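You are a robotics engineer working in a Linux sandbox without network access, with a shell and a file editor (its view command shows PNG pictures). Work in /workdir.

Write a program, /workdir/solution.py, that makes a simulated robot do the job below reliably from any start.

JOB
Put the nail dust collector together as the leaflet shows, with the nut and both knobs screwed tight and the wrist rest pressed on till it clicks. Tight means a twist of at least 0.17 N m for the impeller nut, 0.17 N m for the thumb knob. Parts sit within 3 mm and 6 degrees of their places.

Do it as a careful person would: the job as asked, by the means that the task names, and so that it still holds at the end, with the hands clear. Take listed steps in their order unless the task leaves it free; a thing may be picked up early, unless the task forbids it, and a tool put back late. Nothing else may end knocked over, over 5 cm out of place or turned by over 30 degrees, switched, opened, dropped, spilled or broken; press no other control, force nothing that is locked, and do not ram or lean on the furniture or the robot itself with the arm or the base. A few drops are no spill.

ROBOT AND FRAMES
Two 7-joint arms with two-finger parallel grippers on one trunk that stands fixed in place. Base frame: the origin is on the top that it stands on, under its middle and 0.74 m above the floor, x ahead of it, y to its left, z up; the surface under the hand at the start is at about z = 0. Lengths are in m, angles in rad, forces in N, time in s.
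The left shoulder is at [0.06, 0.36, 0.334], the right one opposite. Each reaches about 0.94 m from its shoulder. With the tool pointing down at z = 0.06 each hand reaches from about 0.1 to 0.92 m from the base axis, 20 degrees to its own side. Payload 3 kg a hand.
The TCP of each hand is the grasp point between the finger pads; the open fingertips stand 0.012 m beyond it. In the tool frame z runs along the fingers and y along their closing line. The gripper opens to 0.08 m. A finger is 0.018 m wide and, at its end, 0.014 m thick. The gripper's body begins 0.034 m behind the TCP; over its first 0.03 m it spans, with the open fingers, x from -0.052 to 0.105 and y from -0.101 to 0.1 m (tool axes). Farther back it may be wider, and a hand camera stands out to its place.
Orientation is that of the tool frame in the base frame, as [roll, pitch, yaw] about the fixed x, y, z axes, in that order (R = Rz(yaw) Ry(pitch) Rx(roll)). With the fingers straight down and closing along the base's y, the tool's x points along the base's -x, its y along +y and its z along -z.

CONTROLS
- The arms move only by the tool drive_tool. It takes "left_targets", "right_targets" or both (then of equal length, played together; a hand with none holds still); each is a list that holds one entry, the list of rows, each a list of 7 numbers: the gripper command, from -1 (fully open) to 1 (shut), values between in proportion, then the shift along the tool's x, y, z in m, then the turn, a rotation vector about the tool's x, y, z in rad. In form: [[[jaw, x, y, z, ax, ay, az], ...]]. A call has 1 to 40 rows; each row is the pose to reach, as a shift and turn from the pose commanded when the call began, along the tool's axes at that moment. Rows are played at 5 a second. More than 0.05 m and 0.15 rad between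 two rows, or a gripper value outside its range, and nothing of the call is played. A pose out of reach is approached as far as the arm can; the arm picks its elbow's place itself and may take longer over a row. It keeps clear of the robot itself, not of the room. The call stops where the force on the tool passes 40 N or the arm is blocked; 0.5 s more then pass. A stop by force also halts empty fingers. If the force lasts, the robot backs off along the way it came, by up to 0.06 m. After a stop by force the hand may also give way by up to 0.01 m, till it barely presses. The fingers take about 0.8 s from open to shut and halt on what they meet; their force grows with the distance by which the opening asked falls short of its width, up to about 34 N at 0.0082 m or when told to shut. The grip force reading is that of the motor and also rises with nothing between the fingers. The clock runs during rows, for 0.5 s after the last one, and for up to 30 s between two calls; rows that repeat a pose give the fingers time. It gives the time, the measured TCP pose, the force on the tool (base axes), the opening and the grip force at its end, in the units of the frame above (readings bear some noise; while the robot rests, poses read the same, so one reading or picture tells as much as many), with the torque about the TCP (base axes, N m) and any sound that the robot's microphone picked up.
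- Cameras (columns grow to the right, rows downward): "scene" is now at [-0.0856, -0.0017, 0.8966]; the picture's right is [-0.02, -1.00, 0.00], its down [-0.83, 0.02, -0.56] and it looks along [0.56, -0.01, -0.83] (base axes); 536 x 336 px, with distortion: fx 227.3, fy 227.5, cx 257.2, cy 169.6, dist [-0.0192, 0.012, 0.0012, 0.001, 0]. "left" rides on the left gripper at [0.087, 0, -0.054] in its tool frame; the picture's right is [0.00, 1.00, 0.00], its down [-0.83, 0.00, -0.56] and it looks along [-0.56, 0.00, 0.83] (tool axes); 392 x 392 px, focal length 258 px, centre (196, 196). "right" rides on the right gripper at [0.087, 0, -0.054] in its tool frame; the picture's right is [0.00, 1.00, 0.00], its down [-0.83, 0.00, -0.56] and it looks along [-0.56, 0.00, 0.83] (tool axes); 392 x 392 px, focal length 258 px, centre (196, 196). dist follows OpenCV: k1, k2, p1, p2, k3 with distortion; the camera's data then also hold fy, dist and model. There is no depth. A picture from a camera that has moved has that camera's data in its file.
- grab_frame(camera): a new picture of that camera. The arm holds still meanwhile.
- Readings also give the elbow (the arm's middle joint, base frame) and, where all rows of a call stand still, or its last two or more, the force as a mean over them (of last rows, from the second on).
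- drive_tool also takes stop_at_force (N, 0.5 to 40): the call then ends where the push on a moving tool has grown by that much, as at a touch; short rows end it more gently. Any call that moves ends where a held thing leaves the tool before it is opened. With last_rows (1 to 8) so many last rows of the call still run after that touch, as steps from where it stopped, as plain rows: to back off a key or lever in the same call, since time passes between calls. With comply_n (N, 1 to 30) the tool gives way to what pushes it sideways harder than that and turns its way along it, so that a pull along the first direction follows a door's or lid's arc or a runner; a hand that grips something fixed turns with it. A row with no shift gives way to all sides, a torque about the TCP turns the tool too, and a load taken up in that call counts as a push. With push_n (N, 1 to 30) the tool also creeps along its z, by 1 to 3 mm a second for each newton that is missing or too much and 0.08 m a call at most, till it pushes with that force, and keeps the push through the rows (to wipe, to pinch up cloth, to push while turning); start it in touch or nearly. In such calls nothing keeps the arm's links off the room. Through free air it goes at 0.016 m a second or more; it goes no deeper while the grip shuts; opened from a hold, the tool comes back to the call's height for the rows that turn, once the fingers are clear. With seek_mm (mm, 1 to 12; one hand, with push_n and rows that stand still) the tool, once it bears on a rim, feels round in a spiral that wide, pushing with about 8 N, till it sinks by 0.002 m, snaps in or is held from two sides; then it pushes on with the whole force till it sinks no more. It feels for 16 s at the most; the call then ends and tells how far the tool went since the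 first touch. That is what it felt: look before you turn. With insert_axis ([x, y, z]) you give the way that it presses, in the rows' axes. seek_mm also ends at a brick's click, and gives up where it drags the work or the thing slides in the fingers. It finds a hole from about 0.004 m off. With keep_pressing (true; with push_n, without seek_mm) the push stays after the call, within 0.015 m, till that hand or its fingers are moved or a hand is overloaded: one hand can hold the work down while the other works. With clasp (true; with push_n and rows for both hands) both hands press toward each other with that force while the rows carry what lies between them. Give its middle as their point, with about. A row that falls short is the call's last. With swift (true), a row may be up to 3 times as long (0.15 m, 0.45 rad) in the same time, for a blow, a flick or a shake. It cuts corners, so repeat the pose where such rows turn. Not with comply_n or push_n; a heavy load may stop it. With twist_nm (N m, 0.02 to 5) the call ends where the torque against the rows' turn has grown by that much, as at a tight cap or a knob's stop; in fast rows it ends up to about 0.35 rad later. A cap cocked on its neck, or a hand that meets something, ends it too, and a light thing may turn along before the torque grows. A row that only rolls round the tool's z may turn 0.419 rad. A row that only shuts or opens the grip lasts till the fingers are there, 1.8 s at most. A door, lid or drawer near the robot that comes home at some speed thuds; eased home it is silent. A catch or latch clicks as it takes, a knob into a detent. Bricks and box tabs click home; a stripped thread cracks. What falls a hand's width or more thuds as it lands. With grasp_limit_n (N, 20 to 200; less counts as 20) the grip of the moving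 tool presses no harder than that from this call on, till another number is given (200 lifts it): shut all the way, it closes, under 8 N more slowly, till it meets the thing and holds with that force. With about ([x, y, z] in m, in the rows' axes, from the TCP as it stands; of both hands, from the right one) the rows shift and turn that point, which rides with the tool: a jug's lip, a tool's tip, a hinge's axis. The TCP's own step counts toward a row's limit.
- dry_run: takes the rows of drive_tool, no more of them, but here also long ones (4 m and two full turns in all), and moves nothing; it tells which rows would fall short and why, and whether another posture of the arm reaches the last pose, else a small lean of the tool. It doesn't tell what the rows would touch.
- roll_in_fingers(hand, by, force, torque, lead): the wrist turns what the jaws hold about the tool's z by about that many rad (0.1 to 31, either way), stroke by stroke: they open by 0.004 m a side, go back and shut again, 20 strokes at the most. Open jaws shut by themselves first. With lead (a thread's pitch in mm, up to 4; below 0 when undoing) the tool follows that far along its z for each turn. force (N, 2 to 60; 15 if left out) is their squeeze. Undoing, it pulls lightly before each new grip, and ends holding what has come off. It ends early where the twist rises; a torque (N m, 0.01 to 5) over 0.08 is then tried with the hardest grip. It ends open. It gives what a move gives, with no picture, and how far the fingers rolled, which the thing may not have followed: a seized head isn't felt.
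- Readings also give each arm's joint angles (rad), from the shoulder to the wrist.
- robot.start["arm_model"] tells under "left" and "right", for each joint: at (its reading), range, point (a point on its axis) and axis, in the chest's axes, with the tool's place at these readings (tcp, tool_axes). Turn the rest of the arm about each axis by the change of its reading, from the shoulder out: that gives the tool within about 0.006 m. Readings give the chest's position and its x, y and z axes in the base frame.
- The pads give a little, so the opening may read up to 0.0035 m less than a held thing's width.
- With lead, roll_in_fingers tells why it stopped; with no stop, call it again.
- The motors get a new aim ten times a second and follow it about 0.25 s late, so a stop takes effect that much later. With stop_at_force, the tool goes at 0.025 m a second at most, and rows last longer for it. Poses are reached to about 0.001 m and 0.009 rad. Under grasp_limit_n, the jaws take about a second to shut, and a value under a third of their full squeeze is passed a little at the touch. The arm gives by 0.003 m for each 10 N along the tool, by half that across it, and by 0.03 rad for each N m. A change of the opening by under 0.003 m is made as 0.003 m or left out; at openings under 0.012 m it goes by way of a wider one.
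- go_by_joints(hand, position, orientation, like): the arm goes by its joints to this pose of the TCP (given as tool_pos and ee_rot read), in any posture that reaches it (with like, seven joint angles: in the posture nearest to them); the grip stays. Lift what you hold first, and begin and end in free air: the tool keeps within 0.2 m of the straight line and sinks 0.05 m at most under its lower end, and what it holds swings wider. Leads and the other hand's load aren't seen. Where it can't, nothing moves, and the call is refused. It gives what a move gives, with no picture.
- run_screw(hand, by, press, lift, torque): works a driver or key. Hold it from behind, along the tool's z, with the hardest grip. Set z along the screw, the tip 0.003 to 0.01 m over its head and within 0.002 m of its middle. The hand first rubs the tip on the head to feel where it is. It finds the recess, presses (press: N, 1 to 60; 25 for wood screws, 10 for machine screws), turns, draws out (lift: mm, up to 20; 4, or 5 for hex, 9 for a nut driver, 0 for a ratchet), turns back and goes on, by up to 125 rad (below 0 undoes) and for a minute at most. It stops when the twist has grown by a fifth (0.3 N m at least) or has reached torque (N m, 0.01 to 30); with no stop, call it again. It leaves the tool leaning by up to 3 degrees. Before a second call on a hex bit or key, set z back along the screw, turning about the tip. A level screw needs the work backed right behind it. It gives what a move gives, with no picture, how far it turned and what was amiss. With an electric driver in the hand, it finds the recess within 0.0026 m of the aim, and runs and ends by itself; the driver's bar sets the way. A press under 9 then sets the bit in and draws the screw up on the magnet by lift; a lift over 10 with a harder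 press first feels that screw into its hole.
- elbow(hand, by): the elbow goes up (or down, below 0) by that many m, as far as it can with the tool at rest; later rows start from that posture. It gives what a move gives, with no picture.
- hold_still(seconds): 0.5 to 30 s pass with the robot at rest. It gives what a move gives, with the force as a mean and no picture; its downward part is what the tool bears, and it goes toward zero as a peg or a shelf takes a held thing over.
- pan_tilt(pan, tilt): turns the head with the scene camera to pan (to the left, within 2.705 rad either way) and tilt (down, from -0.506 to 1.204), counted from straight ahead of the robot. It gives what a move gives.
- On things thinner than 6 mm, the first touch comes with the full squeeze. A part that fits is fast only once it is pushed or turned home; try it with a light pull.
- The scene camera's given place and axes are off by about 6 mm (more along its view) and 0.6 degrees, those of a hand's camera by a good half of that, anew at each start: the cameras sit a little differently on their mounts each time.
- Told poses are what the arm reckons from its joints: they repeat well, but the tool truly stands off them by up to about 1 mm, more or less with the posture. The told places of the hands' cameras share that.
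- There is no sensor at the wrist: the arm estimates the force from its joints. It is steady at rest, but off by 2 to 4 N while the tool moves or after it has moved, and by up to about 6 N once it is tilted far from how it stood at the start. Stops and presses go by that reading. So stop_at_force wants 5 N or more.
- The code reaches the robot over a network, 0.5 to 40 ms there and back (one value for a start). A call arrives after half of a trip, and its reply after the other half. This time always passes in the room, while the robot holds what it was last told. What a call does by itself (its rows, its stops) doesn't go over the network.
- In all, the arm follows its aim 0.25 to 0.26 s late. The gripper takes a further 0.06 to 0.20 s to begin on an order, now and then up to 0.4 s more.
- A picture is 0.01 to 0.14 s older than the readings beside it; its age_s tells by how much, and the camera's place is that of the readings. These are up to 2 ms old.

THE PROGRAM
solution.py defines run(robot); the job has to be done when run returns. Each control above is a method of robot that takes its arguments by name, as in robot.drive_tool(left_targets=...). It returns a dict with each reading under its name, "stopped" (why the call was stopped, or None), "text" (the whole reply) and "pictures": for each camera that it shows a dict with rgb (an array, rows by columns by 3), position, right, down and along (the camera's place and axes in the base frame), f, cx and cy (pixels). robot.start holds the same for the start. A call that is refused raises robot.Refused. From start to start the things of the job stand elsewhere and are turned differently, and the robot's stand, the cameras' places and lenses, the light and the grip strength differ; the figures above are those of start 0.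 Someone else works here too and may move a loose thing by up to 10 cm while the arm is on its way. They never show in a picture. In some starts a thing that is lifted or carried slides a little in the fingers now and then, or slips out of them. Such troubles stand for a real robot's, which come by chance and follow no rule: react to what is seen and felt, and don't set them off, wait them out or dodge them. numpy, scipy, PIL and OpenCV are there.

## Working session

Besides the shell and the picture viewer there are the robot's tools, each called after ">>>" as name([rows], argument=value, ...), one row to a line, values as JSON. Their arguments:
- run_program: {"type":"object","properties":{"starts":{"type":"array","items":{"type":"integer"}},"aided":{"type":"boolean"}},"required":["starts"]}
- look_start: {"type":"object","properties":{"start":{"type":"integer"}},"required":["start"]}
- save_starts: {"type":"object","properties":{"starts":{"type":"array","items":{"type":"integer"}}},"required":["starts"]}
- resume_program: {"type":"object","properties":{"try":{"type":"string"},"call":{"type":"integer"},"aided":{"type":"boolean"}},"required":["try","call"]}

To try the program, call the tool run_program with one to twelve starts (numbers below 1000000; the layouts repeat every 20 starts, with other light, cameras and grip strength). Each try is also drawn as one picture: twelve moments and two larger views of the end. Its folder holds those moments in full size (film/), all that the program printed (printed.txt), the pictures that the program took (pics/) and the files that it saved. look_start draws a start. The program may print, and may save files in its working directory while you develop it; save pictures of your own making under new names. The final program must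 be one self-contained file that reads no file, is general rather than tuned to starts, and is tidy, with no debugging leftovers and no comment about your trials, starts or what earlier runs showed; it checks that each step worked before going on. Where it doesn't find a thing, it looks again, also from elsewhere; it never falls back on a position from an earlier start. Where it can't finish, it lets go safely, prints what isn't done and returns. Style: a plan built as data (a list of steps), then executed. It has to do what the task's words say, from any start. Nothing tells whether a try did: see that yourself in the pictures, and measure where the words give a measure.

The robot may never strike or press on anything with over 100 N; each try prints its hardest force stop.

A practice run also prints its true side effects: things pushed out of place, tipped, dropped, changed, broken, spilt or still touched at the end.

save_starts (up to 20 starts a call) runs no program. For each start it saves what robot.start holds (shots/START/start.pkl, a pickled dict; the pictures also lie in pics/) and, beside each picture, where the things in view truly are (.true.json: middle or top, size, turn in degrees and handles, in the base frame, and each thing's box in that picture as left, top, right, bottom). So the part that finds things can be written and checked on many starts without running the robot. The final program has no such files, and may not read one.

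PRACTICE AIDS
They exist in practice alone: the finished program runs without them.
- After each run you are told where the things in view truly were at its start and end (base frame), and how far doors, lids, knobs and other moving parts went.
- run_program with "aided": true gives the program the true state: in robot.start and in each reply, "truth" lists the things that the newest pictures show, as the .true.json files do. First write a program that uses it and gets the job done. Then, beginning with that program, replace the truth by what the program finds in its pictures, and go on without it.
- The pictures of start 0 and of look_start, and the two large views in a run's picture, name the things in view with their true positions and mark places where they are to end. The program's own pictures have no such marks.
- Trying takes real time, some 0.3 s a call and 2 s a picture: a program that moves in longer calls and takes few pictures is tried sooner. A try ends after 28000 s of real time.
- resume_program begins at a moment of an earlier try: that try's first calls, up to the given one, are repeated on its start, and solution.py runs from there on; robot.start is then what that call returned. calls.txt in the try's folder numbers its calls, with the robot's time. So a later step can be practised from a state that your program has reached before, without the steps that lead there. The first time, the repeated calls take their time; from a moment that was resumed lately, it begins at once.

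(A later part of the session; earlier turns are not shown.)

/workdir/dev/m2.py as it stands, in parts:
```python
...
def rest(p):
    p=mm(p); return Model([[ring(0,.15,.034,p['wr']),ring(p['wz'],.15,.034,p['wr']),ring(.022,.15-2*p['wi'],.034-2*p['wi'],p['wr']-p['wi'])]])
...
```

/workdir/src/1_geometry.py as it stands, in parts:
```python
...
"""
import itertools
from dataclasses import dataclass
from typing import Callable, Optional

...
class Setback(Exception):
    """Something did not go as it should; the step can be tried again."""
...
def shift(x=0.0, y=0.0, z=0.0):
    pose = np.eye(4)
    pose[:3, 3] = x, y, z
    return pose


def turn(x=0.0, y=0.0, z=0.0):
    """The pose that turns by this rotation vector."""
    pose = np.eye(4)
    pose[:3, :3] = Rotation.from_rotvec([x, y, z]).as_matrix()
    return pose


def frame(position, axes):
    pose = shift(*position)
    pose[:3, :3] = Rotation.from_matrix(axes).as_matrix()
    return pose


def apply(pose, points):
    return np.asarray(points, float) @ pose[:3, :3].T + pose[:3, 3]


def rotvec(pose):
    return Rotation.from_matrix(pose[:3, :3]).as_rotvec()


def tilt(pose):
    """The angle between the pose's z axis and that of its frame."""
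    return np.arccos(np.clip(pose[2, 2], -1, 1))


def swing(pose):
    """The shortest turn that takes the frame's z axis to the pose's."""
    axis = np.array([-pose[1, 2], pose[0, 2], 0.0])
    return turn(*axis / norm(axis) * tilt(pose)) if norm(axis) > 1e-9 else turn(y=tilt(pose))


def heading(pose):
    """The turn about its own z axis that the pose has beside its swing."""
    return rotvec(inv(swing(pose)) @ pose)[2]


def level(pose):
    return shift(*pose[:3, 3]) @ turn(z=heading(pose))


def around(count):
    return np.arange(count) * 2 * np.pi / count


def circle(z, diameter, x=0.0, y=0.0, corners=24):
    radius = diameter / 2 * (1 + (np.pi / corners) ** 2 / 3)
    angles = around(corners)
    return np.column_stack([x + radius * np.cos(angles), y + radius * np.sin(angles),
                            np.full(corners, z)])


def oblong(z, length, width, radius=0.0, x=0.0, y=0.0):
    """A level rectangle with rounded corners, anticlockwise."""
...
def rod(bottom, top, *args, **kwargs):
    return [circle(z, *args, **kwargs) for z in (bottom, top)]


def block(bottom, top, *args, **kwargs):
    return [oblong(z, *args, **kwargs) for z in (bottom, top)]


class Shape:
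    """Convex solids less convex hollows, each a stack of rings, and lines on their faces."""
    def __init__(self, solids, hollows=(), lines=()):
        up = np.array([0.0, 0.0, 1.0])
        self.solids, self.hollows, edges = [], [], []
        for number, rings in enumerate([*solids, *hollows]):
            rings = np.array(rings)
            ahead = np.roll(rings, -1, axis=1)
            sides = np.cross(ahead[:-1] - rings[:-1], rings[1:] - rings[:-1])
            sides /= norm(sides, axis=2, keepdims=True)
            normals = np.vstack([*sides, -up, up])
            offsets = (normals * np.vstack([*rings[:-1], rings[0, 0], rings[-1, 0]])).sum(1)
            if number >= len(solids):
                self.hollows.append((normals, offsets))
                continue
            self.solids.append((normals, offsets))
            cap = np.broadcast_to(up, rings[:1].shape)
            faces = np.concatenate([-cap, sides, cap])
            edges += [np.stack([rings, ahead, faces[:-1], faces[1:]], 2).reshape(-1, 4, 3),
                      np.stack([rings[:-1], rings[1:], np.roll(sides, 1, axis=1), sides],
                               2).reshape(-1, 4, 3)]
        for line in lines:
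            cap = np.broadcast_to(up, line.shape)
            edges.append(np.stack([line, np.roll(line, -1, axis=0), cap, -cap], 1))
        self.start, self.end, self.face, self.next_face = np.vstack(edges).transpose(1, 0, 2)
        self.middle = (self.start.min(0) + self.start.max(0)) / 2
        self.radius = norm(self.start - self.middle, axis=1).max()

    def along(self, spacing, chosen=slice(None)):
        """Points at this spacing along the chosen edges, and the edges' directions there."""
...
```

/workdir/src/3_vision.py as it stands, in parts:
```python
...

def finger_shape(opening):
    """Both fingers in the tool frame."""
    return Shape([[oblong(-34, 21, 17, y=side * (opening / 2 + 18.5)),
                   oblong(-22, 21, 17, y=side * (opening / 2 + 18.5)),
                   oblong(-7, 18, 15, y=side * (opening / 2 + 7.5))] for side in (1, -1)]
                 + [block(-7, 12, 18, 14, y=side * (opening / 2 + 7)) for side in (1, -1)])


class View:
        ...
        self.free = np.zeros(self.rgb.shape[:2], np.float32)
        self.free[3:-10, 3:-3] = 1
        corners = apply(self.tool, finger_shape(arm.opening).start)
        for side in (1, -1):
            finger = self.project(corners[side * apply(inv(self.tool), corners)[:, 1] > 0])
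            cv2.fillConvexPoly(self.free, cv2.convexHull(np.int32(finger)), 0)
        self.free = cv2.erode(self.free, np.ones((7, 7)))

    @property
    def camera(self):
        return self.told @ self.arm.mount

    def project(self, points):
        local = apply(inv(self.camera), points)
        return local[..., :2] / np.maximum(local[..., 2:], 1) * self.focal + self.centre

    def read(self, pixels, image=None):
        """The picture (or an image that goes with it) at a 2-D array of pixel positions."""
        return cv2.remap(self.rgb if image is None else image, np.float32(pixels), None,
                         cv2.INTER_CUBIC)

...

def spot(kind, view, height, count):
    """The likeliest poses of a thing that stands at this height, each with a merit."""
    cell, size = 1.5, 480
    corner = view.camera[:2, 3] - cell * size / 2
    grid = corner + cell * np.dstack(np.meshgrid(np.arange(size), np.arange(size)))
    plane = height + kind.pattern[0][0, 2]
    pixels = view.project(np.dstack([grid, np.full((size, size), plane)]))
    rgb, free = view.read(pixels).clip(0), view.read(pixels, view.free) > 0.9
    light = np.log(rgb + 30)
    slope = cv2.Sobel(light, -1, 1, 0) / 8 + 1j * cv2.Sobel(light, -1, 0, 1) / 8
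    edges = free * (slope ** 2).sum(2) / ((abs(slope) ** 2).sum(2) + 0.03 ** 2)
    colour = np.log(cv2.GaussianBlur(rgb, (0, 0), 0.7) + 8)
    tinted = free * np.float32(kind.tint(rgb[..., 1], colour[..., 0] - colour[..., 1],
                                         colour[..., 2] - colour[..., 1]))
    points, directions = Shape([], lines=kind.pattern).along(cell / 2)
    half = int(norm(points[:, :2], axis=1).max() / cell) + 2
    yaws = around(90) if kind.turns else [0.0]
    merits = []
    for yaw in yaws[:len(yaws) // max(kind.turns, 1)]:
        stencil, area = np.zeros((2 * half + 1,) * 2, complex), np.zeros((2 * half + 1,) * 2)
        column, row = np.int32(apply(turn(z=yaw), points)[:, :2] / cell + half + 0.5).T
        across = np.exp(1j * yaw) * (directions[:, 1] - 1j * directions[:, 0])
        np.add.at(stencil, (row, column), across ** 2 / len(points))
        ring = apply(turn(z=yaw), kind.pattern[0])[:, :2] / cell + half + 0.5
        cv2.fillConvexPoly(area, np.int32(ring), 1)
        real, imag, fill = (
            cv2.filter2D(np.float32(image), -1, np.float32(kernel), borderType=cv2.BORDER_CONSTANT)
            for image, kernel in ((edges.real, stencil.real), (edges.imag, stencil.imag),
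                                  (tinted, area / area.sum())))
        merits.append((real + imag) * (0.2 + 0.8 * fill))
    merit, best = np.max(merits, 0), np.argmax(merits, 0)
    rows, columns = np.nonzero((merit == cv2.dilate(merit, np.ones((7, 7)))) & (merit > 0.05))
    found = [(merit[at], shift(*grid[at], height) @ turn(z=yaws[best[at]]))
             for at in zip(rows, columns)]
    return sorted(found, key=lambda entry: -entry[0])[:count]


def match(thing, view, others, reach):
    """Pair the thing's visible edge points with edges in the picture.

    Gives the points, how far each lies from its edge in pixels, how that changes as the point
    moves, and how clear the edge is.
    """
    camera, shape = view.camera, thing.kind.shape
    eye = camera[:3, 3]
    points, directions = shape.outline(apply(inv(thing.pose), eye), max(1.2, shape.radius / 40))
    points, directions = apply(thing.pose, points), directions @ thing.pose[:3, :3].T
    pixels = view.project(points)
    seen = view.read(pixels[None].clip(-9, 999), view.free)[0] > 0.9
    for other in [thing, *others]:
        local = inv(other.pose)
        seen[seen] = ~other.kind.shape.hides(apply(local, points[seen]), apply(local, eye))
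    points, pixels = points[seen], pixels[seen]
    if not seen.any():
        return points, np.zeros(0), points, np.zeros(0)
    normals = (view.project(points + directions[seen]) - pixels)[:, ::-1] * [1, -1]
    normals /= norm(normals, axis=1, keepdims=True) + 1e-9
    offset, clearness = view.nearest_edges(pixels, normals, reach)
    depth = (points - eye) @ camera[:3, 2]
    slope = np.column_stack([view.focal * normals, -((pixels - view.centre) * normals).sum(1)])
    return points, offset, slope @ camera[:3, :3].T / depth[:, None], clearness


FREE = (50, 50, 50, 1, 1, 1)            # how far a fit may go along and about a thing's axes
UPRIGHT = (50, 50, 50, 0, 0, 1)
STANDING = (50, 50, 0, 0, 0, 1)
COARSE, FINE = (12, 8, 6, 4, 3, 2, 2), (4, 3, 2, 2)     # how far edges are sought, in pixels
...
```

```bash
cd /workdir; python3 - <<'EOF'
p='src/1_geometry.py'; s=open(p).read()
s=s.replace("""        self.radius = norm(self.start - self.middle, axis=1).max()
""","""        self.radius = norm(self.start - self.middle, axis=1).max()
        self.points = np.vstack([self.along(7)[0], np.unique(self.start, axis=0)])
""")
s=s.replace("""def around(count):""","""def unit(vector):
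    return vector / norm(vector)


def around(count):""")
s=s.replace("import itertools\n","import copy\nimport itertools\n").replace("from typing import","from functools import lru_cache\nfrom typing import")
open(p,'w').write(s)
EOF
cat > src/2_things.py <<'EOF'


# ---------------------------------------------------------------- the things of the job

@dataclass(eq=False)
class Kind:
    """A sort of thing. Its frame has the origin under its middle and z up, as assembled."""
    name: str
    shape: Shape
    pattern: list = ()          # rings that mark it out from above; the first has its colour
    tint: Callable = None       # from brightness, redness and blueness to 'may be its colour'
    turns: int = 0              # how often it looks the same in a full turn; 0 if it is round
    grip: tuple = None          # how far down the fingers may reach, and the width there
    stem: tuple = None          # how far up they may reach from its foot, and the width there
    slack: float = 0.0          # how far along its x a grip may lie from the middle


@dataclass(eq=False)
class Thing:
    kind: Kind
    pose: np.ndarray
    support: float = 0.0        # the share of its edges that the pictures bear out
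    score: float = 0.0          # the edges borne out, less a price for each one looked for

    @property
    def middle(self):
        return apply(self.pose, self.kind.shape.middle)

    def distance(self, points):
        return self.kind.shape.distance(apply(inv(self.pose), points))

    def hides(self, points, eye):
        return self.kind.shape.hides(apply(inv(self.pose), points), apply(inv(self.pose), eye))

    def gap(self, other, limit=25):
        """About how far apart the two things are, up to the limit."""
        for one, two in ((self, other), (other, self)):
            points = apply(one.pose, one.kind.shape.points)
            points = points[norm(points - two.middle, axis=1) < two.kind.shape.radius + limit]
            if len(points):
                limit = min(limit, two.distance(points).min())
        return limit


def grey(bright, red, blue):
    return (abs(blue) < 0.2) & (abs(red) < 0.16)


STUD, PEG_X, PEG_Y, DECK = 77.5, 50.0, -94.0, 60.0

HOUSING = Kind(
    'housing',
    Shape([block(5, 58, 184, 190, 14.7, y=-22) + [oblong(DECK, 180, 186, 12.7, y=-22)],
           rod(16, 47, 5, corners=8),
           *[rod(DECK, 75, 5, x=side * STUD, corners=8) for side in (1, -1)],
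           *[block(DECK, 68, 8, 8, x=side * PEG_X, y=PEG_Y) for side in (1, -1)]],
          hollows=[block(54, DECK, 116, 116), rod(12, 54, 103.6)],
          lines=[oblong(58.5, 116, 116, 3), circle(54, 103.6, corners=48), circle(16, 40)]),
    [oblong(58, 184, 190, 14.7, y=-22), circle(58, 103.6, corners=48)], grey, turns=1)

LEAFLET = Kind(
    'leaflet', Shape([[oblong(0, 420, 193, y=96.5), oblong(265, 420, 10, y=128)]]),
    [oblong(0, 420, 60, y=30), oblong(0, 420, 1)], grey, turns=1)

IMPELLER = Kind(
    'impeller', Shape([rod(0, 2, 92, corners=48), rod(2, 20, 28)], lines=[circle(20, 6.8)]),
    [circle(2, 92, corners=48)], lambda bright, red, blue: red + 0.6 * blue > 0.07,
    grip=(10.5, 28))

NUT = Kind('nut', Shape([rod(3, 15, 24.4), rod(0, 3, 13)], lines=[circle(0, 6)]),
           grip=(3.5, 24.4), stem=(11.5, 24.4))

KNOB = Kind('knob', Shape([rod(15, 27, 24.4), rod(0, 15, 13.3)], lines=[circle(0, 6)]),
            grip=(15, 24.4), stem=(13.5, 13.3))

SMALL = Kind('nut or knob', Shape([rod(0, 30, 32, corners=12)]), [circle(17, 24.4)],
             lambda bright, red, blue: bright > 0)

FILTER = Kind(
    'filter',
    Shape([block(0, 15.5, 114, 114, 3), block(15.5, 29, 35.6, 5.8)],
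          lines=[oblong(15.5, 106.6, 50.4, y=side * 28.1) for side in (1, -1)]),
    [oblong(15.5, 114, 114), oblong(15.5, 106, 106)],
    lambda bright, red, blue: cv2.dilate(np.uint8(blue - red > 0.3), np.ones((21, 21))),
    turns=2, grip=(17.5, 5.8), slack=8)

GRILLE = Kind(
    'grille',
    Shape([block(0, 14, 127.5, 127.5, 5), block(14, 30, 55, 19, 3), block(0, 4, 178, 21, 4)],
          lines=[circle(4, 7, x=side * STUD) for side in (1, -1)]),
    [oblong(14, 127.5, 127.5, 5), *[oblong(14, 25, 21, x=side * 76.5) for side in (1, -1)]],
    lambda bright, red, blue: (bright < 130) & (abs(blue) < 0.2),
    turns=2, grip=(17, 19.5), slack=15)

REST = Kind(
    'wrist rest',
    Shape([[oblong(0, 146, 30, 11.5), *block(2, 17.5, 150, 34, 13.5), oblong(22, 141, 25, 9)]]),
    [oblong(18, 150, 34, 13.5)], lambda bright, red, blue: (red < -0.08) & (red + blue < -0.13),
    turns=2, grip=(10, 34), slack=40)


@lru_cache(maxsize=None)
def finger(opening, side):
    inside = side * opening / 2
    return [block(-7, 12, 18, 14, y=inside + side * 7),
            [*block(-34, -22, 21, 17, y=inside + side * 18.5),
             oblong(-7, 18, 15, y=inside + side * 7.5)]]


@lru_cache(maxsize=None)
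def hand(opening):
    """The fingers, the gripper's body, its camera and the wrist, in the tool frame."""
    return Kind('hand', Shape([*finger(opening, 1), *finger(opening, -1),
                               block(-110, -34, 60, 204), block(-80, -38, 26, 28, x=-41),
                               block(-85, -34, 78, 52, x=68), rod(-270, -110, 110, corners=8)]))


def resting_poses(guess, kind):
    """The ways in which a thing of this kind may lie where something was spotted."""
    if kind.stem is None:
        return [Thing(kind, guess.pose @ turn(z=yaw))
                for yaw in (around(4)[:2] if kind in (FILTER, GRILLE) else [0])]
    middle = kind.shape.middle
    leans = [(0, 0, middle[2]), (np.pi, 0, middle[2])]
    leans += [(np.pi / 2, yaw, 12) for yaw in around(8)]
    leans += [(lean, yaw, middle[2]) for lean in (0.55, np.pi - 0.45) for yaw in around(4)]
    return [Thing(kind, guess.pose @ shift(z=height) @ turn(z=yaw) @ turn(y=lean) @ shift(*-middle))
            for lean, yaw, height in leans]
EOF
python3 - <<'EOF'
p='/workdir/src/3_vision.py'; s=open(p).read()
a=s.index('def finger_shape'); b=s.index('    @property\n    def camera')
s=s[:a]+'''def camera_pose(picture):
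    return frame(1000 * np.array(picture['position']),
                 np.column_stack([picture[axis] for axis in ('right', 'down', 'along')]))


class View:
    """A picture from a hand's camera."""

    def __init__(self, picture, arm):
        self.arm, self.told = arm, camera_pose(picture)
        self.held = [Thing(arm.load.kind, arm.pose @ arm.load.pose)] if arm.load else []
        self.rgb = cv2.GaussianBlur(picture['rgb'].astype(np.float32), (0, 0), 0.6)
        self.focal = picture['f']
        self.centre = np.array([picture['cx'], picture['cy']]) - 0.5
        self.free = np.zeros(self.rgb.shape[:2], np.float32)
        self.free[1:-8, 1:-1] = 1
        for solid in finger(round(arm.opening), 1) + finger(round(arm.opening), -1):
            corners = self.project(apply(arm.pose, np.vstack(solid)))
            cv2.fillConvexPoly(self.free, cv2.convexHull(np.int32(corners)), 0)
        self.free = cv2.erode(self.free, np.ones((7, 7)))

    def in_tool_frame(self):
        view = copy.copy(self)
        view.told, view.held = self.arm.eye, []
        return view

'''+s[b:]
a=s.index('def spot'); b=s.index('    grid = corner')
s=s[:a]+'''def spot(kind, view, height, yaws):
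    """The likeliest places, with one of these yaws, of a thing that stands at this height.

    The picture is turned into a map of the plane of the kind's pattern, and the pattern is laid
    on the map's edges and colours everywhere.
    """
    cell, size = (2.4, 300) if kind.turns else (1.5, 480)
    corner = view.camera[:2, 3] - cell * size / 2
'''+s[b:]
s=s.replace('''    yaws = around(90) if kind.turns else [0.0]
    merits = []
    for yaw in yaws[:len(yaws) // max(kind.turns, 1)]:
''','''    merits = []
    for yaw in yaws:
''')
a=s.index('    rows, columns = np.nonzero'); b=s.index('def match')
s=s[:a]+'''    peaks = np.nonzero((merit == cv2.dilate(merit, np.ones((9, 9)))) & (merit > 0.25))
    return [Thing(kind, shift(*grid[at], height) @ turn(z=yaws[best[at]]), score=merit[at])
            for at in zip(*peaks)]


'''+s[b:]
s=s.replace('''    for other in [thing, *others]:
        local = inv(other.pose)
        seen[seen] = ~other.kind.shape.hides(apply(local, points[seen]), apply(local, eye))
''','''    for other in [thing, *others, *view.held]:
        seen[seen] = ~other.hides(points[seen], eye)
''')
s+='''

def shade(thing, views, others):
    """How bright the darker parts of a thing are beside the pictures as a whole."""
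    shades = []
    for view in views:
        points = match(thing, view, others, 2)[0]
        if len(points) > 20:
            inside = view.project(thing.middle + 0.7 * (points - thing.middle))
            shades.append(np.percentile(view.read(inside[None])[..., 1], 30)
                          / np.median(view.rgb[..., 1]))
    return min(shades, default=1.0)
'''
open(p,'w').write(s)
EOF
cat > src/4_arm.py <<'EOF'


# ---------------------------------------------------------------- the arms

DOWN = turn(y=np.pi)            # the tool points down, its camera on the side of the frame's -x
TOUCH = 7                       # N; a push that has grown by this much is a touch


class Arm:
    """One arm: where it is, what it holds, and how it moves."""

    def __init__(self, robot, side):
        self.robot, self.side, self.sign = robot, side, 1 if side == 'left' else -1
        model = robot.start['arm_model'][side]
        self.shoulder = 1000 * (np.array(model['point'][0]) + robot.start['chest position'])
        self.roll_range = model['range'][6]
        self.jaw = -1.0
        self.load = None            # the Thing in the fingers, in the tool frame
        self.width = 0.0            # the opening at which it was gripped
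        self.home = None            # the pose of the tool at which it can be put back
        self.mount = np.eye(4)      # from the camera's told pose to its true one
        self.note(robot.start)
        self.aim = self.pose        # the pose last commanded
        self.eyes = [inv(self.pose) @ camera_pose(robot.start['pictures'][side])]

    @property
    def eye(self):
        """The camera's told pose in the tool frame."""
        mean = np.mean(self.eyes, axis=0)
        return frame(mean[:3, 3], mean[:3, :3])

    def note(self, reply):
        """Take in the readings of a reply."""
        position, angles, opening, self.force, self.moment = (
            np.array(reply[f'{self.side}_{name}'])
            for name in ('tool_pos', 'ee_rot', 'gripper_width', 'ft_force', 'moment'))
        self.pose = frame(1000 * position, Rotation.from_euler('xyz', angles).as_matrix())
        self.opening = 1000 * float(opening)
        if reply['stopped']:
            self.aim = self.pose
        if self.load and self.opening < self.width - 3:
            name, self.load = self.load.kind.name, None
            raise Setback(f'the {name} slipped out of the fingers')
        return reply

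    def look(self):
        picture = self.robot.grab_frame(camera=self.side)['pictures'][self.side]
        self.eyes.append(inv(self.pose) @ camera_pose(picture))
        return View(picture, self)

    def posture(self, pose):
        """About where wrist and elbow lie for a pose of the tool, and the last joint's angle."""
        wrist = hub = apply(pose, [0, 0, -207])
        for _ in range(2):
            reach = wrist - self.shoulder
            ahead, length = unit(reach), norm(reach)
            along = min((327 ** 2 - 393 ** 2 + length ** 2) / (2 * length), 327)
            elbow = (self.shoulder + along * ahead
                     + np.sqrt(max(327 ** 2 - along ** 2, 0)) * unit([0, 0, 1] - ahead[2] * ahead))
            back = unit((elbow - hub) @ pose[:3, :2])
            wrist = hub + 88 * pose[:3, :2] @ back
        lowest = np.mean(self.roll_range) - np.pi
        return wrist, elbow, (self.sign * np.arctan2(back[1], back[0]) - lowest) % (2 * np.pi) + lowest

    def roll(self, pose):
        return self.posture(pose)[2]

    def reaches(self, pose):
        wrist, _, roll = self.posture(pose)
        return (self.roll_range[0] + 0.45 < roll < self.roll_range[1] - 0.45
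                and norm(wrist - self.shoulder) < 705)

    def path(self, start, goal, step):
        """Poses on a line from start to goal, rolling the way that the last joint allows."""
        change = inv(start) @ goal
        lean, roll = rotvec(swing(change)), heading(change)
        allowed = self.sign * (self.roll(start) - self.roll(goal))
        roll += 2 * np.pi * round((allowed - roll) / (2 * np.pi))
        count = 1 + int(max(norm(change[:3, 3]) / step, (norm(lean) + abs(roll)) / 0.14))
        return [start @ shift(*part * change[:3, 3]) @ turn(*part * lean) @ turn(z=part * roll)
                for part in np.arange(1, count + 1) / count]

    def drive(self, poses, **options):
        """One call that plays these poses; gives its reply."""
        rows = [[self.jaw, *(change[:3, 3] / 1000).tolist(), *rotvec(change).tolist()]
                for change in inv(self.aim) @ np.array(poses)]
        reply = self.robot.drive_tool(**{self.side + '_targets': [rows]}, **options)
        self.aim = poses[-1]
        return self.note(reply)

    def move(self, goal):
        """Go through free air and come to rest."""
        poses = self.path(self.aim, goal, 40) + [goal]
        for first in range(0, len(poses), 20):
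            reply = self.drive(poses[first:first + 20])
            if reply['stopped']:
                raise Setback(f"the {self.side} arm was stopped: {reply['stopped']}")
        miss = inv(goal) @ self.pose
        if norm(miss[:3, 3]) > 2 or norm(rotvec(miss)) > 0.02:
            self.aim = self.pose
        if norm(miss[:3, 3]) > 12 or norm(rotvec(miss)) > 0.12:
            raise Setback(f'the {self.side} arm fell short of its goal')

    def feel(self, goal, step=2.0):
        """Go slowly toward a pose; gives whether the tool touched something."""
        poses = self.path(self.aim, goal, step)
        return any(self.drive(poses[first:first + 40], stop_at_force=TOUCH)['stopped']
                   for first in range(0, len(poses), 40))

    def creep(self, goal, way, gaps=(9, 5, 2, 0)):
        """Come to a pose along a direction, closing in on that line; gives whether it touched."""
        trim = np.eye(4)
        for gap in gaps:
            target = shift(*-gap * np.array(way)) @ goal
            if self.feel(target @ trim, step=4):
                return True
            miss = inv(self.pose) @ target
            trim = trim @ shift(*0.7 * miss[:2, 3]) @ turn(*0.5 * rotvec(miss))
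        return False

    def open_to(self, opening):
        self.load, self.jaw = None, float(np.clip(1 - opening / 40, -1, 1))
        self.drive([self.aim] * 2)

    def shut(self):
        self.jaw = 1.0
        self.drive([self.aim] * 2)
EOF
cat > src/5_job.py <<'EOF'


# ---------------------------------------------------------------- the bench

STATIONS = [                    # where the cameras look down from: first, and when looking again
    [('left', 550, 290), ('right', 520, -60), ('right', 550, -350)],
    [('left', 440, 420), ('left', 620, 140), ('right', 620, -180), ('right', 440, -480)],
    [('left', 620, 430), ('left', 450, 130), ('right', 450, -170), ('right', 620, -500)]]
SEEN = 0.5                      # the support from which a fit is trusted


class Bench:
    """What stands where, and how the arms look at it and move about in it."""

    def __init__(self, robot):
        self.arms = {side: Arm(robot, side) for side in ('left', 'right')}
        self.housing = self.leaflet = None
        self.loose = []             # Things that were spotted in the last survey
        self.fitted = []            # Things that are assembled, in the housing's frame

    def things(self, but=None):
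        """Everything that is known, less what lies at the place of the given thing."""
        loose = [thing for thing in self.loose
                 if but is None or but.distance([thing.middle])[0] > 8]
        fitted = [Thing(part.kind, self.housing.pose @ part.pose) for part in self.fitted]
        return [thing for thing in (self.housing, self.leaflet) if thing] + loose + fitted

    def other(self, arm):
        return self.arms['left' if arm.side == 'right' else 'right']

    def nearest_arm(self, thing):
        return min(self.arms.values(), key=lambda arm: norm(arm.shoulder - thing.middle))

    # -- moving about

    def clearance(self, arm, pose, things, opening=None, loaded=True):
        """About how far the arm and its load stay from the table and the things at this pose."""
        bodies = [Thing(hand(round(arm.opening if opening is None else opening)), pose)]
        if arm.load and loaded:
            bodies.append(Thing(arm.load.kind, pose @ arm.load.pose))
        forearm = np.linspace(*arm.posture(pose)[:2], 8)
        lowest = min(apply(body.pose, body.kind.shape.points)[:, 2].min() for body in bodies)
        return min(4 * lowest, *[thing.distance(forearm).min() - 70 for thing in things],
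                   *[body.gap(thing) for body in bodies for thing in things], 25)

    def choose(self, arm, options, things, opening):
        """Of (cost, pose of the tool, note), the one with the best clearance for its cost."""
        best, best_worth = None, -np.inf
        for cost, pose, note in sorted(options, key=lambda option: option[0]):
            if 8 - cost <= best_worth:
                break
            if arm.reaches(pose):
                room = min(self.clearance(arm, pose @ shift(z=-back), things, opening, loaded=False)
                           for back in (0, 15, 40))
                if room > 1.5 and min(room, 8) - cost > best_worth:
                    best, best_worth = (pose, note), min(room, 8) - cost
        return best

    def travel(self, arm, goal, but=None):
        """Go to a pose in free air by the lowest way that is clear."""
        things, start = self.things(but), arm.aim
        needed = min(12, *[self.clearance(arm, pose, things) - 1 for pose in (start, goal)])
        nearby = norm(goal[:2, 3] - start[:2, 3]) < 30
        for height, out in [(0, 0)] * int(nearby) + [(160, 0), (230, 0), (260, 80), (340, 80)]:
            stops = [start, *[shift(out, 0, max(height - pose[2, 3], 0)) @ pose
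                              for pose in (start, goal)], goal]
            legs = [leg for leg in zip(stops, stops[1:]) if not np.allclose(*leg, atol=1e-3)]
            if all(self.clearance(arm, pose, things) >= needed
                   for leg in legs for pose in arm.path(*leg, 20)):
                for _, stop in legs:
                    arm.move(stop)
                return
        raise Setback(f'no clear way for the {arm.side} arm')

    def park(self, arm):
        self.travel(arm, shift(470, arm.sign * 470, 330) @ DOWN)

    # -- looking

    def survey(self, stations, kinds):
        """Look at the whole table from above; find housing, leaflet and parts of these kinds."""
        views = []
        for side, group in itertools.groupby(stations, key=lambda station: station[0]):
            arm = self.arms[side]
            arm.open_to(80)
            for _, x, y in group:
                camera = frame([x, y, 440], np.array([[0, 1, 0], [1, 0, 0], [0, 0, -1]]))
                self.travel(arm, camera @ inv(arm.eye))
                views.append(arm.look())
            self.park(arm)

        def spotted(kind, height, yaws):
            return sorted((thing for view in views for thing in spot(kind, view, height, yaws)),
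                          key=lambda thing: -thing.score)

        def standing(kind, yaws, others=()):
            guesses = spotted(kind, 0, yaws)[:3]
            if not guesses:
                raise Setback(f'the {kind.name} is not to be seen')
            return best_fit(guesses, views, others, STANDING, COARSE[2:])

        self.housing = standing(HOUSING, around(90) if self.housing is None else
                                heading(self.housing.pose) + np.linspace(-0.5, 0.5, 15))
        self.leaflet = standing(LEAFLET, np.pi / 2 + np.linspace(-0.7, 0.7, 29), [self.housing])
        self.loose = []
        for kind in kinds:
            yaws = around(72)[:36] if kind.turns else [0.0]
            found = [thing for thing in spotted(kind, 3, yaws)
                     if self.housing.distance([thing.middle])[0] > 0]
            found += [thing for thing in spotted(kind, DECK, yaws)
                      if self.housing.distance([thing.middle * [1, 1, 0] + [0, 0, 8]])[0] < 0]
            found.sort(key=lambda thing: -thing.score)
            room = 6 if kind is SMALL else 1
            for thing in found:
                eye = min((view.camera[:3, 3] for view in views), key=lambda at: norm(at - thing.middle))
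                if room and not any(other.distance([thing.middle])[0] < 5
                                    or other.hides([thing.middle], eye)[0] for other in self.things()):
                    self.loose.append(thing)
                    room -= 1
        return views

    def look_round(self, arm, point, height, but=None):
        """Three pictures of a point from as many sides, with the tool upright over it."""
        things = self.things(but)
        for rise in (0, 25, 50, 100):
            ring = [shift(*point) @ shift(z=height + rise) @ turn(z=yaw) @ DOWN for yaw in around(24)]
            ring = [pose for pose in ring if arm.reaches(pose)
                    and self.clearance(arm, pose, things) > 10
                    and not any(thing.hides([point], (pose @ arm.eye)[:3, 3])[0]
                                for thing in (self.housing, self.leaflet))]
            if len(ring) >= 7:
                break
        else:
            raise Setback('there is no room for a close look')
        ring.sort(key=arm.roll, reverse=bool(arm.roll(arm.aim) > np.mean(arm.roll_range)))
        views = []
        for sixth in (1, 3, 5):
            self.travel(arm, ring[len(ring) * sixth // 6], but)
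            views.append(arm.look())
        return views

    def measure_housing(self, views, extra=(), calibrate=False):
        others = [thing for thing in self.things() if thing is not self.housing] + list(extra)
        housing = fit(self.housing, views, others, UPRIGHT, calibrate=calibrate)
        if min(housing.support, 1.3 * fit(housing, views[-1:], others, reaches=()).support) < SEEN:
            raise Setback('the housing is not where it was')
        self.housing = housing

    def calibrate(self, arm):
        """Find how the camera sits on the hand, from pictures of the housing."""
        arm.mount = np.eye(4)
        over = apply(self.housing.pose, [0, -15, DECK])
        views = self.look_round(arm, over, 130) + self.look_round(arm, over, 60)
        self.measure_housing(views, calibrate=True)
        self.measure_housing(views, calibrate=True)
        self.park(arm)

    def inspect(self, arm, guess, kind):
        """Look closely at what was spotted; gives the part and the pictures, if it is this kind."""
        shape = guess.kind.shape
        views = self.look_round(arm, guess.middle, 60 + 0.3 * shape.radius, but=guess)
        others = self.things(but=guess)
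        kinds = (NUT, KNOB) if kind.stem else (kind,)
        found = {each: best_fit(resting_poses(guess, each), views, others) for each in kinds}
        if kind.stem:
            dark = shade(max(found.values(), key=lambda thing: thing.score), views, others) < 0.3
            if dark != (kind is KNOB):
                return None
        part = found[kind]
        if kind.stem and tilt(part.pose) < 0.15:
            part = fit(Thing(kind, level(part.pose)), views, others, UPRIGHT, FINE)
        return (part, views) if part.support > SEEN else None


# ---------------------------------------------------------------- handling the parts

PLAY = 12                       # how much wider than a part the fingers open to go round it
SHELF = (0, PEG_Y, DECK)        # a level place on the housing to stand a nut or knob on


def grip_pose(kind, lean=0.0, bank=0.0, along=0.0, by_stem=False):
    """The tool's pose in a part's frame, with the fingers as deep on it as they may go."""
    reach, width = kind.stem if by_stem else kind.grip
    depth = 8 * abs(np.cos(lean)) + 9 * abs(np.sin(lean)) + (width + PLAY) / 2 * abs(bank)
    pads = shift(along, 0, reach - depth) if by_stem else shift(along, 0, reach + depth) @ DOWN
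    return pads @ turn(y=lean) @ turn(x=bank) @ shift(z=-4)


def spins(kind):
    return [turn(z=angle) for angle in around(kind.turns or 24)]


class Assembly(Bench):
    """Fetching the parts and fitting them to the housing."""

    def __init__(self, robot, plan):
        super().__init__(robot)
        self.plan = plan
        self.calibrated = False
        self.placed = False         # whether the part of the step in hand was let go at its seat

    def missing(self):
        """The kinds to look for on the table, the large ones first."""
        kinds = [step.kind for step in self.plan[len(self.fitted):]]
        return [kind for kind in kinds if not kind.stem] + [SMALL] * any(k.stem for k in kinds)

    def find(self, kind, hint=None):
        """Gives the arm to use, the part and close pictures of it."""
        for stations in [None] * bool(hint) + STATIONS:
            guesses = [hint]
            if stations:
                views = self.survey(stations, self.missing())
                guesses = [thing for thing in self.loose if thing.kind is (SMALL if kind.stem else kind)]
                guesses.sort(key=lambda thing: (thing.score < 0.45,
                                                (shade(thing, views, []) < 0.45) != (kind is KNOB)))
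            for guess in guesses:
                arm = self.nearest_arm(guess)
                self.park(self.other(arm))
                found = self.inspect(arm, guess, kind)
                if found:
                    return (arm, *found)
        raise Setback(f'the {kind.name} is not to be found')

    def grasps(self, arm, part, by_stem):
        """The ways to take a part, as options for choose; each notes the part's turn and grip."""
        kind = part.kind
        leans = np.radians([0, 15, -15, 30, -30, 45, -45, 60, -60, 75, -75, 90, -90]) if kind.stem else [0]
        banks, places = ((0, 0.2, -0.2), np.linspace(-1, 1, 5) * kind.slack) if kind.turns else ([0], [0])
        for spin, lean, bank, along in itertools.product(spins(kind), leans, banks, places):
            grip = grip_pose(kind, lean, bank, along, by_stem)
            pose = part.pose @ spin @ grip
            slant = tilt(pose @ DOWN)
            if slant < 0.8:
                cost = (4 * slant + 3 * abs(pose[2, 1]) + 15 * abs(bank) + 0.06 * abs(along)
                        + (0 if by_stem else 3 * (lean != 0) + 4 * abs(lean))
                        + 0.2 * abs(arm.roll(pose) - arm.roll(arm.aim)))
                yield cost, pose, (spin, grip)

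    def pick(self, arm, part, views):
        """Take a part up; gives whether it is held as it goes on, upright and in line."""
        kind, others = part.kind, self.things(but=part)
        by_stem = kind.stem is not None and tilt(part.pose) > 1.0
        width = (kind.stem if by_stem else kind.grip)[1]
        choice = self.choose(arm, self.grasps(arm, part, by_stem), others, width + PLAY)
        if choice is None:
            raise Setback(f'there is no room to grip the {kind.name}')
        pose, (spin, grip) = choice
        self.travel(arm, pose @ shift(z=-40), but=part)
        last = arm.look()
        upright = tilt(part.pose) < 1e-3
        part = fit(part, [*views, last], others, UPRIGHT if upright else FREE, FINE)
        if fit(part, [last], others, reaches=()).support < 0.6 * SEEN:
            raise Setback(f'the {kind.name} is not where it was')
        pose = part.pose @ spin @ grip
        arm.open_to(width + PLAY)
        if arm.creep(pose, pose[:3, 2], gaps=(20, 9, 4, 0)):
            if norm(arm.pose[:3, 3] - pose[:3, 3]) > 5:
                raise Setback(f'the fingers met something on their way to the {kind.name}')
            arm.move(arm.aim @ shift(z=-1.5))
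        self.grasp(arm, Thing(kind, part.pose @ spin), grip, width)
        arm.home = arm.pose
        self.loose = [thing for thing in self.loose if thing in others]
        arm.move(shift(z=30) @ arm.aim)
        return not kind.stem or (upright and np.allclose(grip, grip_pose(kind)))

    def grasp(self, arm, part, grip, width):
        """Shut the fingers on a part and reckon how it lies between them."""
        arm.shut()
        if abs(arm.opening - (width - 1)) > 2.5:
            arm.open_to(width + PLAY)
            raise Setback(f'the fingers did not close on the {part.kind.name} as they should')
        held, pads = inv(arm.pose) @ part.pose, grip[:3, 3]
        x, _, z = apply(held, pads)
        pitch = np.arctan2(held[0, 2], held[2, 2])
        arm.load = Thing(part.kind, shift(x, 0, z) @ turn(y=pitch) @ shift(*-pads))
        arm.width = arm.opening

    def poses_for(self, arm, place):
        """The ways to hold the load at a place, as options for choose."""
        for spin in spins(arm.load.kind):
            pose = place @ spin @ inv(arm.load.pose)
            yield 0.5 * abs(arm.roll(pose) - np.mean(arm.roll_range)), pose, spin

    def put_down(self, arm, pose):
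        """Lower the load till it stands, at about this pose of the tool, and let go."""
        self.travel(arm, shift(z=30) @ pose)
        arm.feel(shift(z=-12) @ pose)
        arm.move(shift(z=0.5) @ arm.aim)
        arm.open_to(arm.opening + PLAY)
        arm.move(arm.aim @ shift(z=-40))

    def hand_over(self, giver):
        """Pass a nut or knob that is held by its foot to the other hand; gives that arm."""
        taker, kind = self.other(giver), giver.load.kind
        place = shift(560, 0, 230) @ turn(x=-taker.sign * np.pi / 2)
        options = [(cost + 2 * tilt(pose @ DOWN), pose, spin)
                   for cost, pose, spin in self.poses_for(giver, place)]
        choice = self.choose(giver, options, self.things(), giver.opening)
        if choice is None:
            raise Setback(f'there is no room to hand the {kind.name} over')
        self.travel(giver, choice[0])
        self.check_load(giver, [giver.look()])
        part, grip, width = giver.pose @ giver.load.pose, grip_pose(kind), kind.grip[1]
        options = [(0.3 * abs(taker.roll(part @ spin @ grip) - np.mean(taker.roll_range)),
                    part @ spin @ grip, spin) for spin in spins(kind)]
        giving_hand = Thing(hand(round(giver.opening)), giver.pose)
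        choice = self.choose(taker, options, self.things() + [giving_hand], width + 1.5 * PLAY)
        if choice is None:
            raise Setback(f'there is no room to take the {kind.name} over')
        pose, spin = choice
        taker.open_to(width + 1.5 * PLAY)
        self.travel(taker, pose @ shift(z=-120))
        taker.move(pose @ shift(z=-30))
        if taker.creep(pose, pose[:3, 2]) and norm(taker.pose[:3, 3] - pose[:3, 3]) > 3:
            taker.move(pose @ shift(z=-120))
            raise Setback(f'the hands met while passing the {kind.name}')
        self.grasp(taker, Thing(kind, part @ spin), grip, width)
        giver.open_to(giver.opening + 2 * PLAY)
        giver.move(shift(*-25 * part[:3, 2]) @ giver.aim @ shift(z=-15))
        giver.move(shift(*-100 * part[:3, 2]) @ giver.aim)
        self.park(giver)
        return taker

    def stand_up(self, arm):
        """Stand a nut or knob that is not held in line on the housing; gives it as it stands."""
        kind, place = arm.load.kind, self.housing.pose @ shift(*SHELF)
        if tilt(arm.load.pose @ DOWN) > 0.8 or arm.home[2, 2] > 0:
            arm = self.hand_over(arm)
        choice = self.choose(arm, self.poses_for(arm, place), self.things(), arm.opening + PLAY)
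        if choice is None:
            raise Setback(f'there is no room to stand the {kind.name} up')
        arm.home = choice[0]
        self.put_down(arm, arm.home)
        return Thing(SMALL, place)

    def fetch(self, kind, hint=None):
        """Gives the arm that holds a part of this kind ready to go on."""
        for _ in range(3):
            arm, part, views = self.find(kind, hint)
            if self.pick(arm, part, views):
                return arm
            hint = self.stand_up(arm)
        raise Setback(f'the {kind.name} will not stand upright')

    def check_load(self, arm, views):
        """See whether the load has slid in the fingers, and reckon anew how it lies."""
        views, load = [view.in_tool_frame() for view in views], arm.load
        kept = fit(load, views, freedom=(0.01, 2, 0.01, 0, 0, 0.02), reaches=FINE)
        guesses = [Thing(load.kind, shift(z=slide) @ turn(y=pitch) @ kept.pose)
                   for slide in (0, 4, 8) for pitch in (0, 0.15, -0.15)]
        slid = best_fit(guesses, views, freedom=(3, 2, 10, 0, 0.2, 0.02), reaches=COARSE[1:])
        arm.load = slid if slid.support > kept.support + 0.15 else kept

    def insert(self, arm, step):
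        """Set the load on its seat and let go."""
        kind = step.kind
        over = apply(self.housing.pose, [*step.seat[:2], step.entry + 15])
        views = self.look_round(arm, over, 20 + arm.load.pose[2, 3])
        self.check_load(arm, views)
        self.measure_housing(views)
        place = self.housing.pose @ shift(*step.seat[:2], step.rests)
        choice = self.choose(arm, self.poses_for(arm, place), self.things(), arm.opening + 8)
        if choice is None:
            raise Setback(f'there is no room to set the {kind.name} on its seat')
        pose = choice[0]
        above = shift(z=step.entry - step.rests + 1.5) @ pose
        self.travel(arm, shift(z=18) @ above)
        gaps = (10, 6, 3, 1, 0)
        for radius, count in ((0, 1), (0.8, 6), (1.6, 10)):
            for angle in around(count):
                aside = shift(radius * np.cos(angle), radius * np.sin(angle))
                if not arm.creep(aside @ above, (0, 0, -1), gaps):
                    arm.feel(shift(z=pose[2, 3] - 3 - arm.aim[2, 3]) @ arm.aim, step=1.5)
                if arm.pose[2, 3] < pose[2, 3] + 0.45 * min(step.entry - step.rests, 6):
                    self.placed = True
                    arm.open_to(arm.opening + 8)
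                    return
                gaps = (2, 1, 0)
                arm.move(shift(z=above[2, 3] + 3 - arm.aim[2, 3]) @ arm.aim)
        raise Setback(f'the {kind.name} does not find its seat')

    def look_at_seat(self, arm, step):
        """Gives the step's part as it is seen at its seat, in the housing's frame, or None."""
        kind = step.kind
        arm.move(arm.aim @ shift(z=-30))
        arm.open_to(80)
        guess = Thing(kind, self.housing.pose @ shift(*step.seat))
        views = self.look_round(arm, apply(self.housing.pose, [*step.seat[:2], step.entry + 20]),
                                45 + 0.3 * kind.shape.radius)
        self.measure_housing(views, extra=[guess])
        guesses = [Thing(kind, self.housing.pose @ shift(*step.seat[:2], height))
                   for height in {step.seat[2], step.rests, step.entry}]
        part = best_fit(guesses, views, self.things(), reaches=COARSE[1:])
        return Thing(kind, inv(self.housing.pose) @ part.pose) if part.support > 0.7 * SEEN else None

    def carry_out(self, step):
        """Do a step from wherever it has come to."""
        if not self.calibrated:
            self.survey(STATIONS[0], self.missing())
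            for arm in self.arms.values():
                self.calibrate(arm)
            self.calibrated = True
        arm = self.fetch(step.kind)
        self.insert(arm, step)
        if step.fasten:
            step.fasten(self, arm, step)
        part = self.look_at_seat(arm, step)
        if part is None or norm(part.pose[:3, 3] - step.seat) > 2.5:
            print('NOT SEATED', step.kind.name)
        self.fitted.append(Thing(step.kind, shift(*step.seat)))

    def let_go(self):
        """Put back whatever is held, and take the hands out of the way."""
        for arm in self.arms.values():
            arm.aim = arm.pose
            if arm.pose[2, 3] < 150:
                arm.move(shift(z=40) @ arm.aim)
            if arm.load:
                self.put_down(arm, arm.home)
            self.park(arm)


def screw_tight(job, arm, step):
    axis = job.housing.pose @ shift(*step.seat)
    lowest = (axis @ grip_pose(step.kind))[2, 3] + 0.5
    for _ in range(8):
        arm.move(shift(*arm.aim[:2, 3], max(arm.aim[2, 3], lowest)) @ turn(z=heading(arm.aim @ DOWN)) @ DOWN)
        reply = arm.robot.roll_in_fingers(hand=arm.side, by=14, force=15, torque=0.25, lead=1.0)
        arm.note(reply)
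        arm.aim, arm.jaw = arm.pose, 1 - arm.opening / 40
        if 'twist' in reply['text'].rsplit('strokes', 1)[-1]:
            return
    raise Setback(f'the {step.kind.name} does not get tight')


def press_home(job, arm, step):
    arm.move(shift(z=30) @ arm.aim)
    arm.shut()
    arm.feel(shift(z=-35) @ arm.aim)
    for force in (10, 15, 20, 25, 30):
        reply = arm.drive([arm.aim] * 8, push_n=force)
        arm.aim = arm.pose
        if 'click' in reply['text']:
            return


# ---------------------------------------------------------------- the plan

@dataclass
class Step:
    kind: Kind
    seat: tuple                 # where the part belongs, in the housing's frame
    entry: float                # the height at which it meets the rim of its seat
    rests: float                # the height at which it comes to rest before it is made fast
    fasten: Optional[Callable] = None


PLAN = [
    Step(IMPELLER, (0, 0, 16), entry=47, rests=16),
    Step(NUT, (0, 0, 36), entry=47, rests=42, fasten=screw_tight),
    Step(FILTER, (0, 0, 54), entry=60, rests=54),
    Step(GRILLE, (0, 0, 60), entry=75, rests=60),
    Step(KNOB, (STUD, 0, 64), entry=75, rests=70, fasten=screw_tight),
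    Step(KNOB, (-STUD, 0, 64), entry=75, rests=70, fasten=screw_tight),
    Step(REST, (0, PEG_Y, 60), entry=68, rests=65.5, fasten=press_home),
]
TRIES = 5


def run(robot):
    job = Assembly(robot, PLAN)
    for step in PLAN:
        for _ in range(TRIES):
            try:
                job.carry_out(step)
                break
            except Setback as setback:
                print(f'{step.kind.name}: {setback}')
                job.let_go()
        else:
            print('not done')
            return
    job.let_go()
EOF
cat > dev/layer.py <<'EOF'


# ================= practice-only logging layer =================
import pickle as _pk, time as _time, traceback as _tb
np.set_printoptions(precision=2, suppress=True, linewidth=250)
_LOG = open('log.txt', 'w', buffering=1)
_S = dict(n=0, t=0, pics=0, truth={}, depth=0, eps=[], job=None)
def _log(*a): print(f"[{_S['n']:4} {_S['t']:6.1f}]", *a, file=_LOG)
def _p(T): return f"({T[0,3]:.1f} {T[1,3]:.1f} {T[2,3]:.1f} h{np.degrees(heading(T)):.1f} t{np.degrees(tilt(T)):.1f})"
def _th(t): return 'None' if t is None else f"{t.kind.name}{_p(t.pose)} mid{np.round(t.middle,1)} sup{t.support:.2f} sc{t.score:.2f}"
class _Robot:
    def __init__(s, r): s._r = r; s.start = r.start; s.Refused = r.Refused
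    def __getattr__(s, name):
        f = getattr(s._r, name)
        def call(**kw):
            _S['n'] += 1
            try: r = f(**kw)
            except s.Refused as e:
                _log('   REFUSED', name, str(e)[:300]); raise
            _S['t'] = r.get('t', _S['t'])
            if name == 'grab_frame':
                _S['pics'] += 1; _S['last_truth'] = r.get('truth') or []
                return r
            h = kw.get('hand') or ('left' if 'left_targets' in kw else 'right')
            extra = [l for l in r['text'].split('\n') if not l.startswith(('t:', 'left_', 'right_', 'chest', 'head'))]
            o = {k: v for k, v in kw.items() if 'targets' not in k and k != 'hand'}
            if h + '_tool_pos' in r:
                R = Rotation.from_euler('xyz', r[h + '_ee_rot']).as_matrix(); T = frame(1000 * np.array(r[h + '_tool_pos']), R)
                pred = _S['job'].arms[h].roll(T) if _S['job'] else 0
                _log(f"   {name[:5]} {h[0]} n{len(kw.get(h + '_targets', [[]])[0])} {o or ''} {_p(T @ DOWN)} f{r[h + '_ft_force']} m{r[h + '_moment']} w{1000 * r[h + '_gripper_width']:.1f} q5-7{r[h + '_joint angles'][4:]}~{pred:.2f}", ' | '.join(e[:110] for e in extra))
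            return r
        return call
_vinit = View.__init__
def _view(s, picture, arm):
    _vinit(s, picture, arm); s.index = _S['pics']; s.call = _S['n']; s.tool = arm.pose; s.opening = arm.opening; s.truth = _S.get('last_truth')
    s.load = arm.load and (arm.load.kind.name, arm.load.pose)
View.__init__ = _view
def _pack(x):
    if isinstance(x, View): return dict(view=x.index, side=x.arm.side, tool=x.tool, opening=x.opening, mount=x.arm.mount, eye=x.arm.eye, load=x.load, own=np.array_equal(x.told, x.arm.eye), truth=x.truth)
    if isinstance(x, Thing): return dict(thing=x.kind.name, pose=x.pose, support=x.support, score=x.score)
    if isinstance(x, Kind): return dict(kind=x.name)
    if isinstance(x, Arm): return dict(arm=x.side, load=_pack(x.load))
    if isinstance(x, Step): return dict(step=PLAN.index(x))
    if isinstance(x, (list, tuple)): return [_pack(y) for y in x]
    return x if isinstance(x, (np.ndarray, float, int, str, bool, type(None))) else None
def _truth(kind):
    key = {'nut': 'impeller nut', 'knob': 'thumb knob', 'impeller': 'fan impeller', 'nut or knob': ' '}.get(kind.name, kind.name)
    return [(t['centre'], t['yaw'], t['tilt']) for t in _S.get('last_truth') or [] if key in t['name'] and 'board' not in t['name']]
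_fit, _best, _shade, _look = fit, best_fit, shade, Bench.look_round
def fit(guess, views, *a, **k):
    t = _fit(guess, views, *a, **k)
    if not _S['depth']: _log('  fit', [v.index for v in views], _th(t), 'truth', _truth(t.kind))
    return t
def best_fit(guesses, views, *a, **k):
    _S['depth'] += 1; t0 = _time.process_time()
    try: all_ = sorted((_fit(g, views, *a, **k) for g in guesses), key=lambda t: -t.score)
    finally: _S['depth'] -= 1
    t = all_[0]; rest = [x for x in all_ if norm(x.middle - t.middle) > 2 or abs(x.pose[:3, 2] @ t.pose[:3, 2]) < 0.97 or x.pose[:3, 2] @ t.pose[:3, 2] < 0 or (t.kind.turns and abs(x.pose[:3, 0] @ t.pose[:3, 0]) < 0.9)]
    _log('  best', [v.index for v in views], _th(t), '| next', rest and f'sup{rest[0].support:.2f} sc{rest[0].score:.0f} t{np.degrees(tilt(rest[0].pose)):.0f}', f'{_time.process_time() - t0:.1f}s', 'truth', _truth(t.kind))
    return t
def shade(t, *a):
    v = _shade(t, *a); _log('  shade', t.kind.name, np.round(t.middle), f'{v:.2f}'); return v
def _wrap(cls, name, show=None):
    f = getattr(cls, name)
    def g(s, *a, **k):
        _S['job'] = s; _log(name, *[getattr(x, 'side', None) or getattr(x, 'name', None) or (_th(x) if isinstance(x, Thing) else x.kind.name if isinstance(x, Step) else '') for x in a])
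        ep = dict(name=name, call=_S['n'], args=_pack(a), things=_pack(s.things()), first=_S['pics'] + 1)
        try:
            r = f(s, *a, **k); ep['result'] = _pack(r)
        except Setback as e:
            if not getattr(e, 'logged', 0): _log('SETBACK', e); e.logged = 1
            raise
        finally:
            ep['views'] = [v for v in _S.get('views', []) if v['view'] >= ep['first']]; _S['eps'].append(ep)
        if show: _log(' ->', name, show(s, a, r))
        return r
    setattr(cls, name, g)
_alook = Arm.look
def _armlook(s):
    v = _alook(s); _S.setdefault('views', []).append(_pack(v)); return v
Arm.look = _armlook
_wrap(Bench, 'survey', lambda s, a, r: '; '.join(f'{t.kind.name}{np.round(t.middle)} {t.score:.2f}' for t in s.loose))
_wrap(Bench, 'calibrate', lambda s, a, r: f'{a[0].mount[:3,3]} {1000*rotvec(a[0].mount)}')
_wrap(Bench, 'inspect', lambda s, a, r: r and _th(r[0]))
_wrap(Bench, 'measure_housing')
_wrap(Assembly, 'pick', lambda s, a, r: f'{r} load {_p(a[0].load.pose @ DOWN)}')
_wrap(Assembly, 'check_load', lambda s, a, r: _p(a[0].load.pose @ DOWN))
_wrap(Assembly, 'look_at_seat', lambda s, a, r: _th(r))
for _n in ('hand_over', 'stand_up', 'insert', 'put_down', 'carry_out', 'let_go'): _wrap(Assembly, _n)
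_run = run
def run(robot):
    try: _run(_Robot(robot))
    except Exception:
        _log('CRASH', _tb.format_exc()); raise
    finally:
        _log('END cpu', _time.process_time()); _pk.dump(_S['eps'], open('episodes.pkl', 'wb'))
EOF
cat > dev/build.sh <<'EOF'
#!/bin/sh
# build.sh [extra files]: join the sources (and practice layers) into solution.py
cd /workdir && cat src/[0-9]_*.py "$@" > solution.py && python3 -m py_compile solution.py && wc -l solution.py
EOF
chmod +x dev/build.sh; dev/build.sh dev/layer.py
```

```text
1193 solution.py
```

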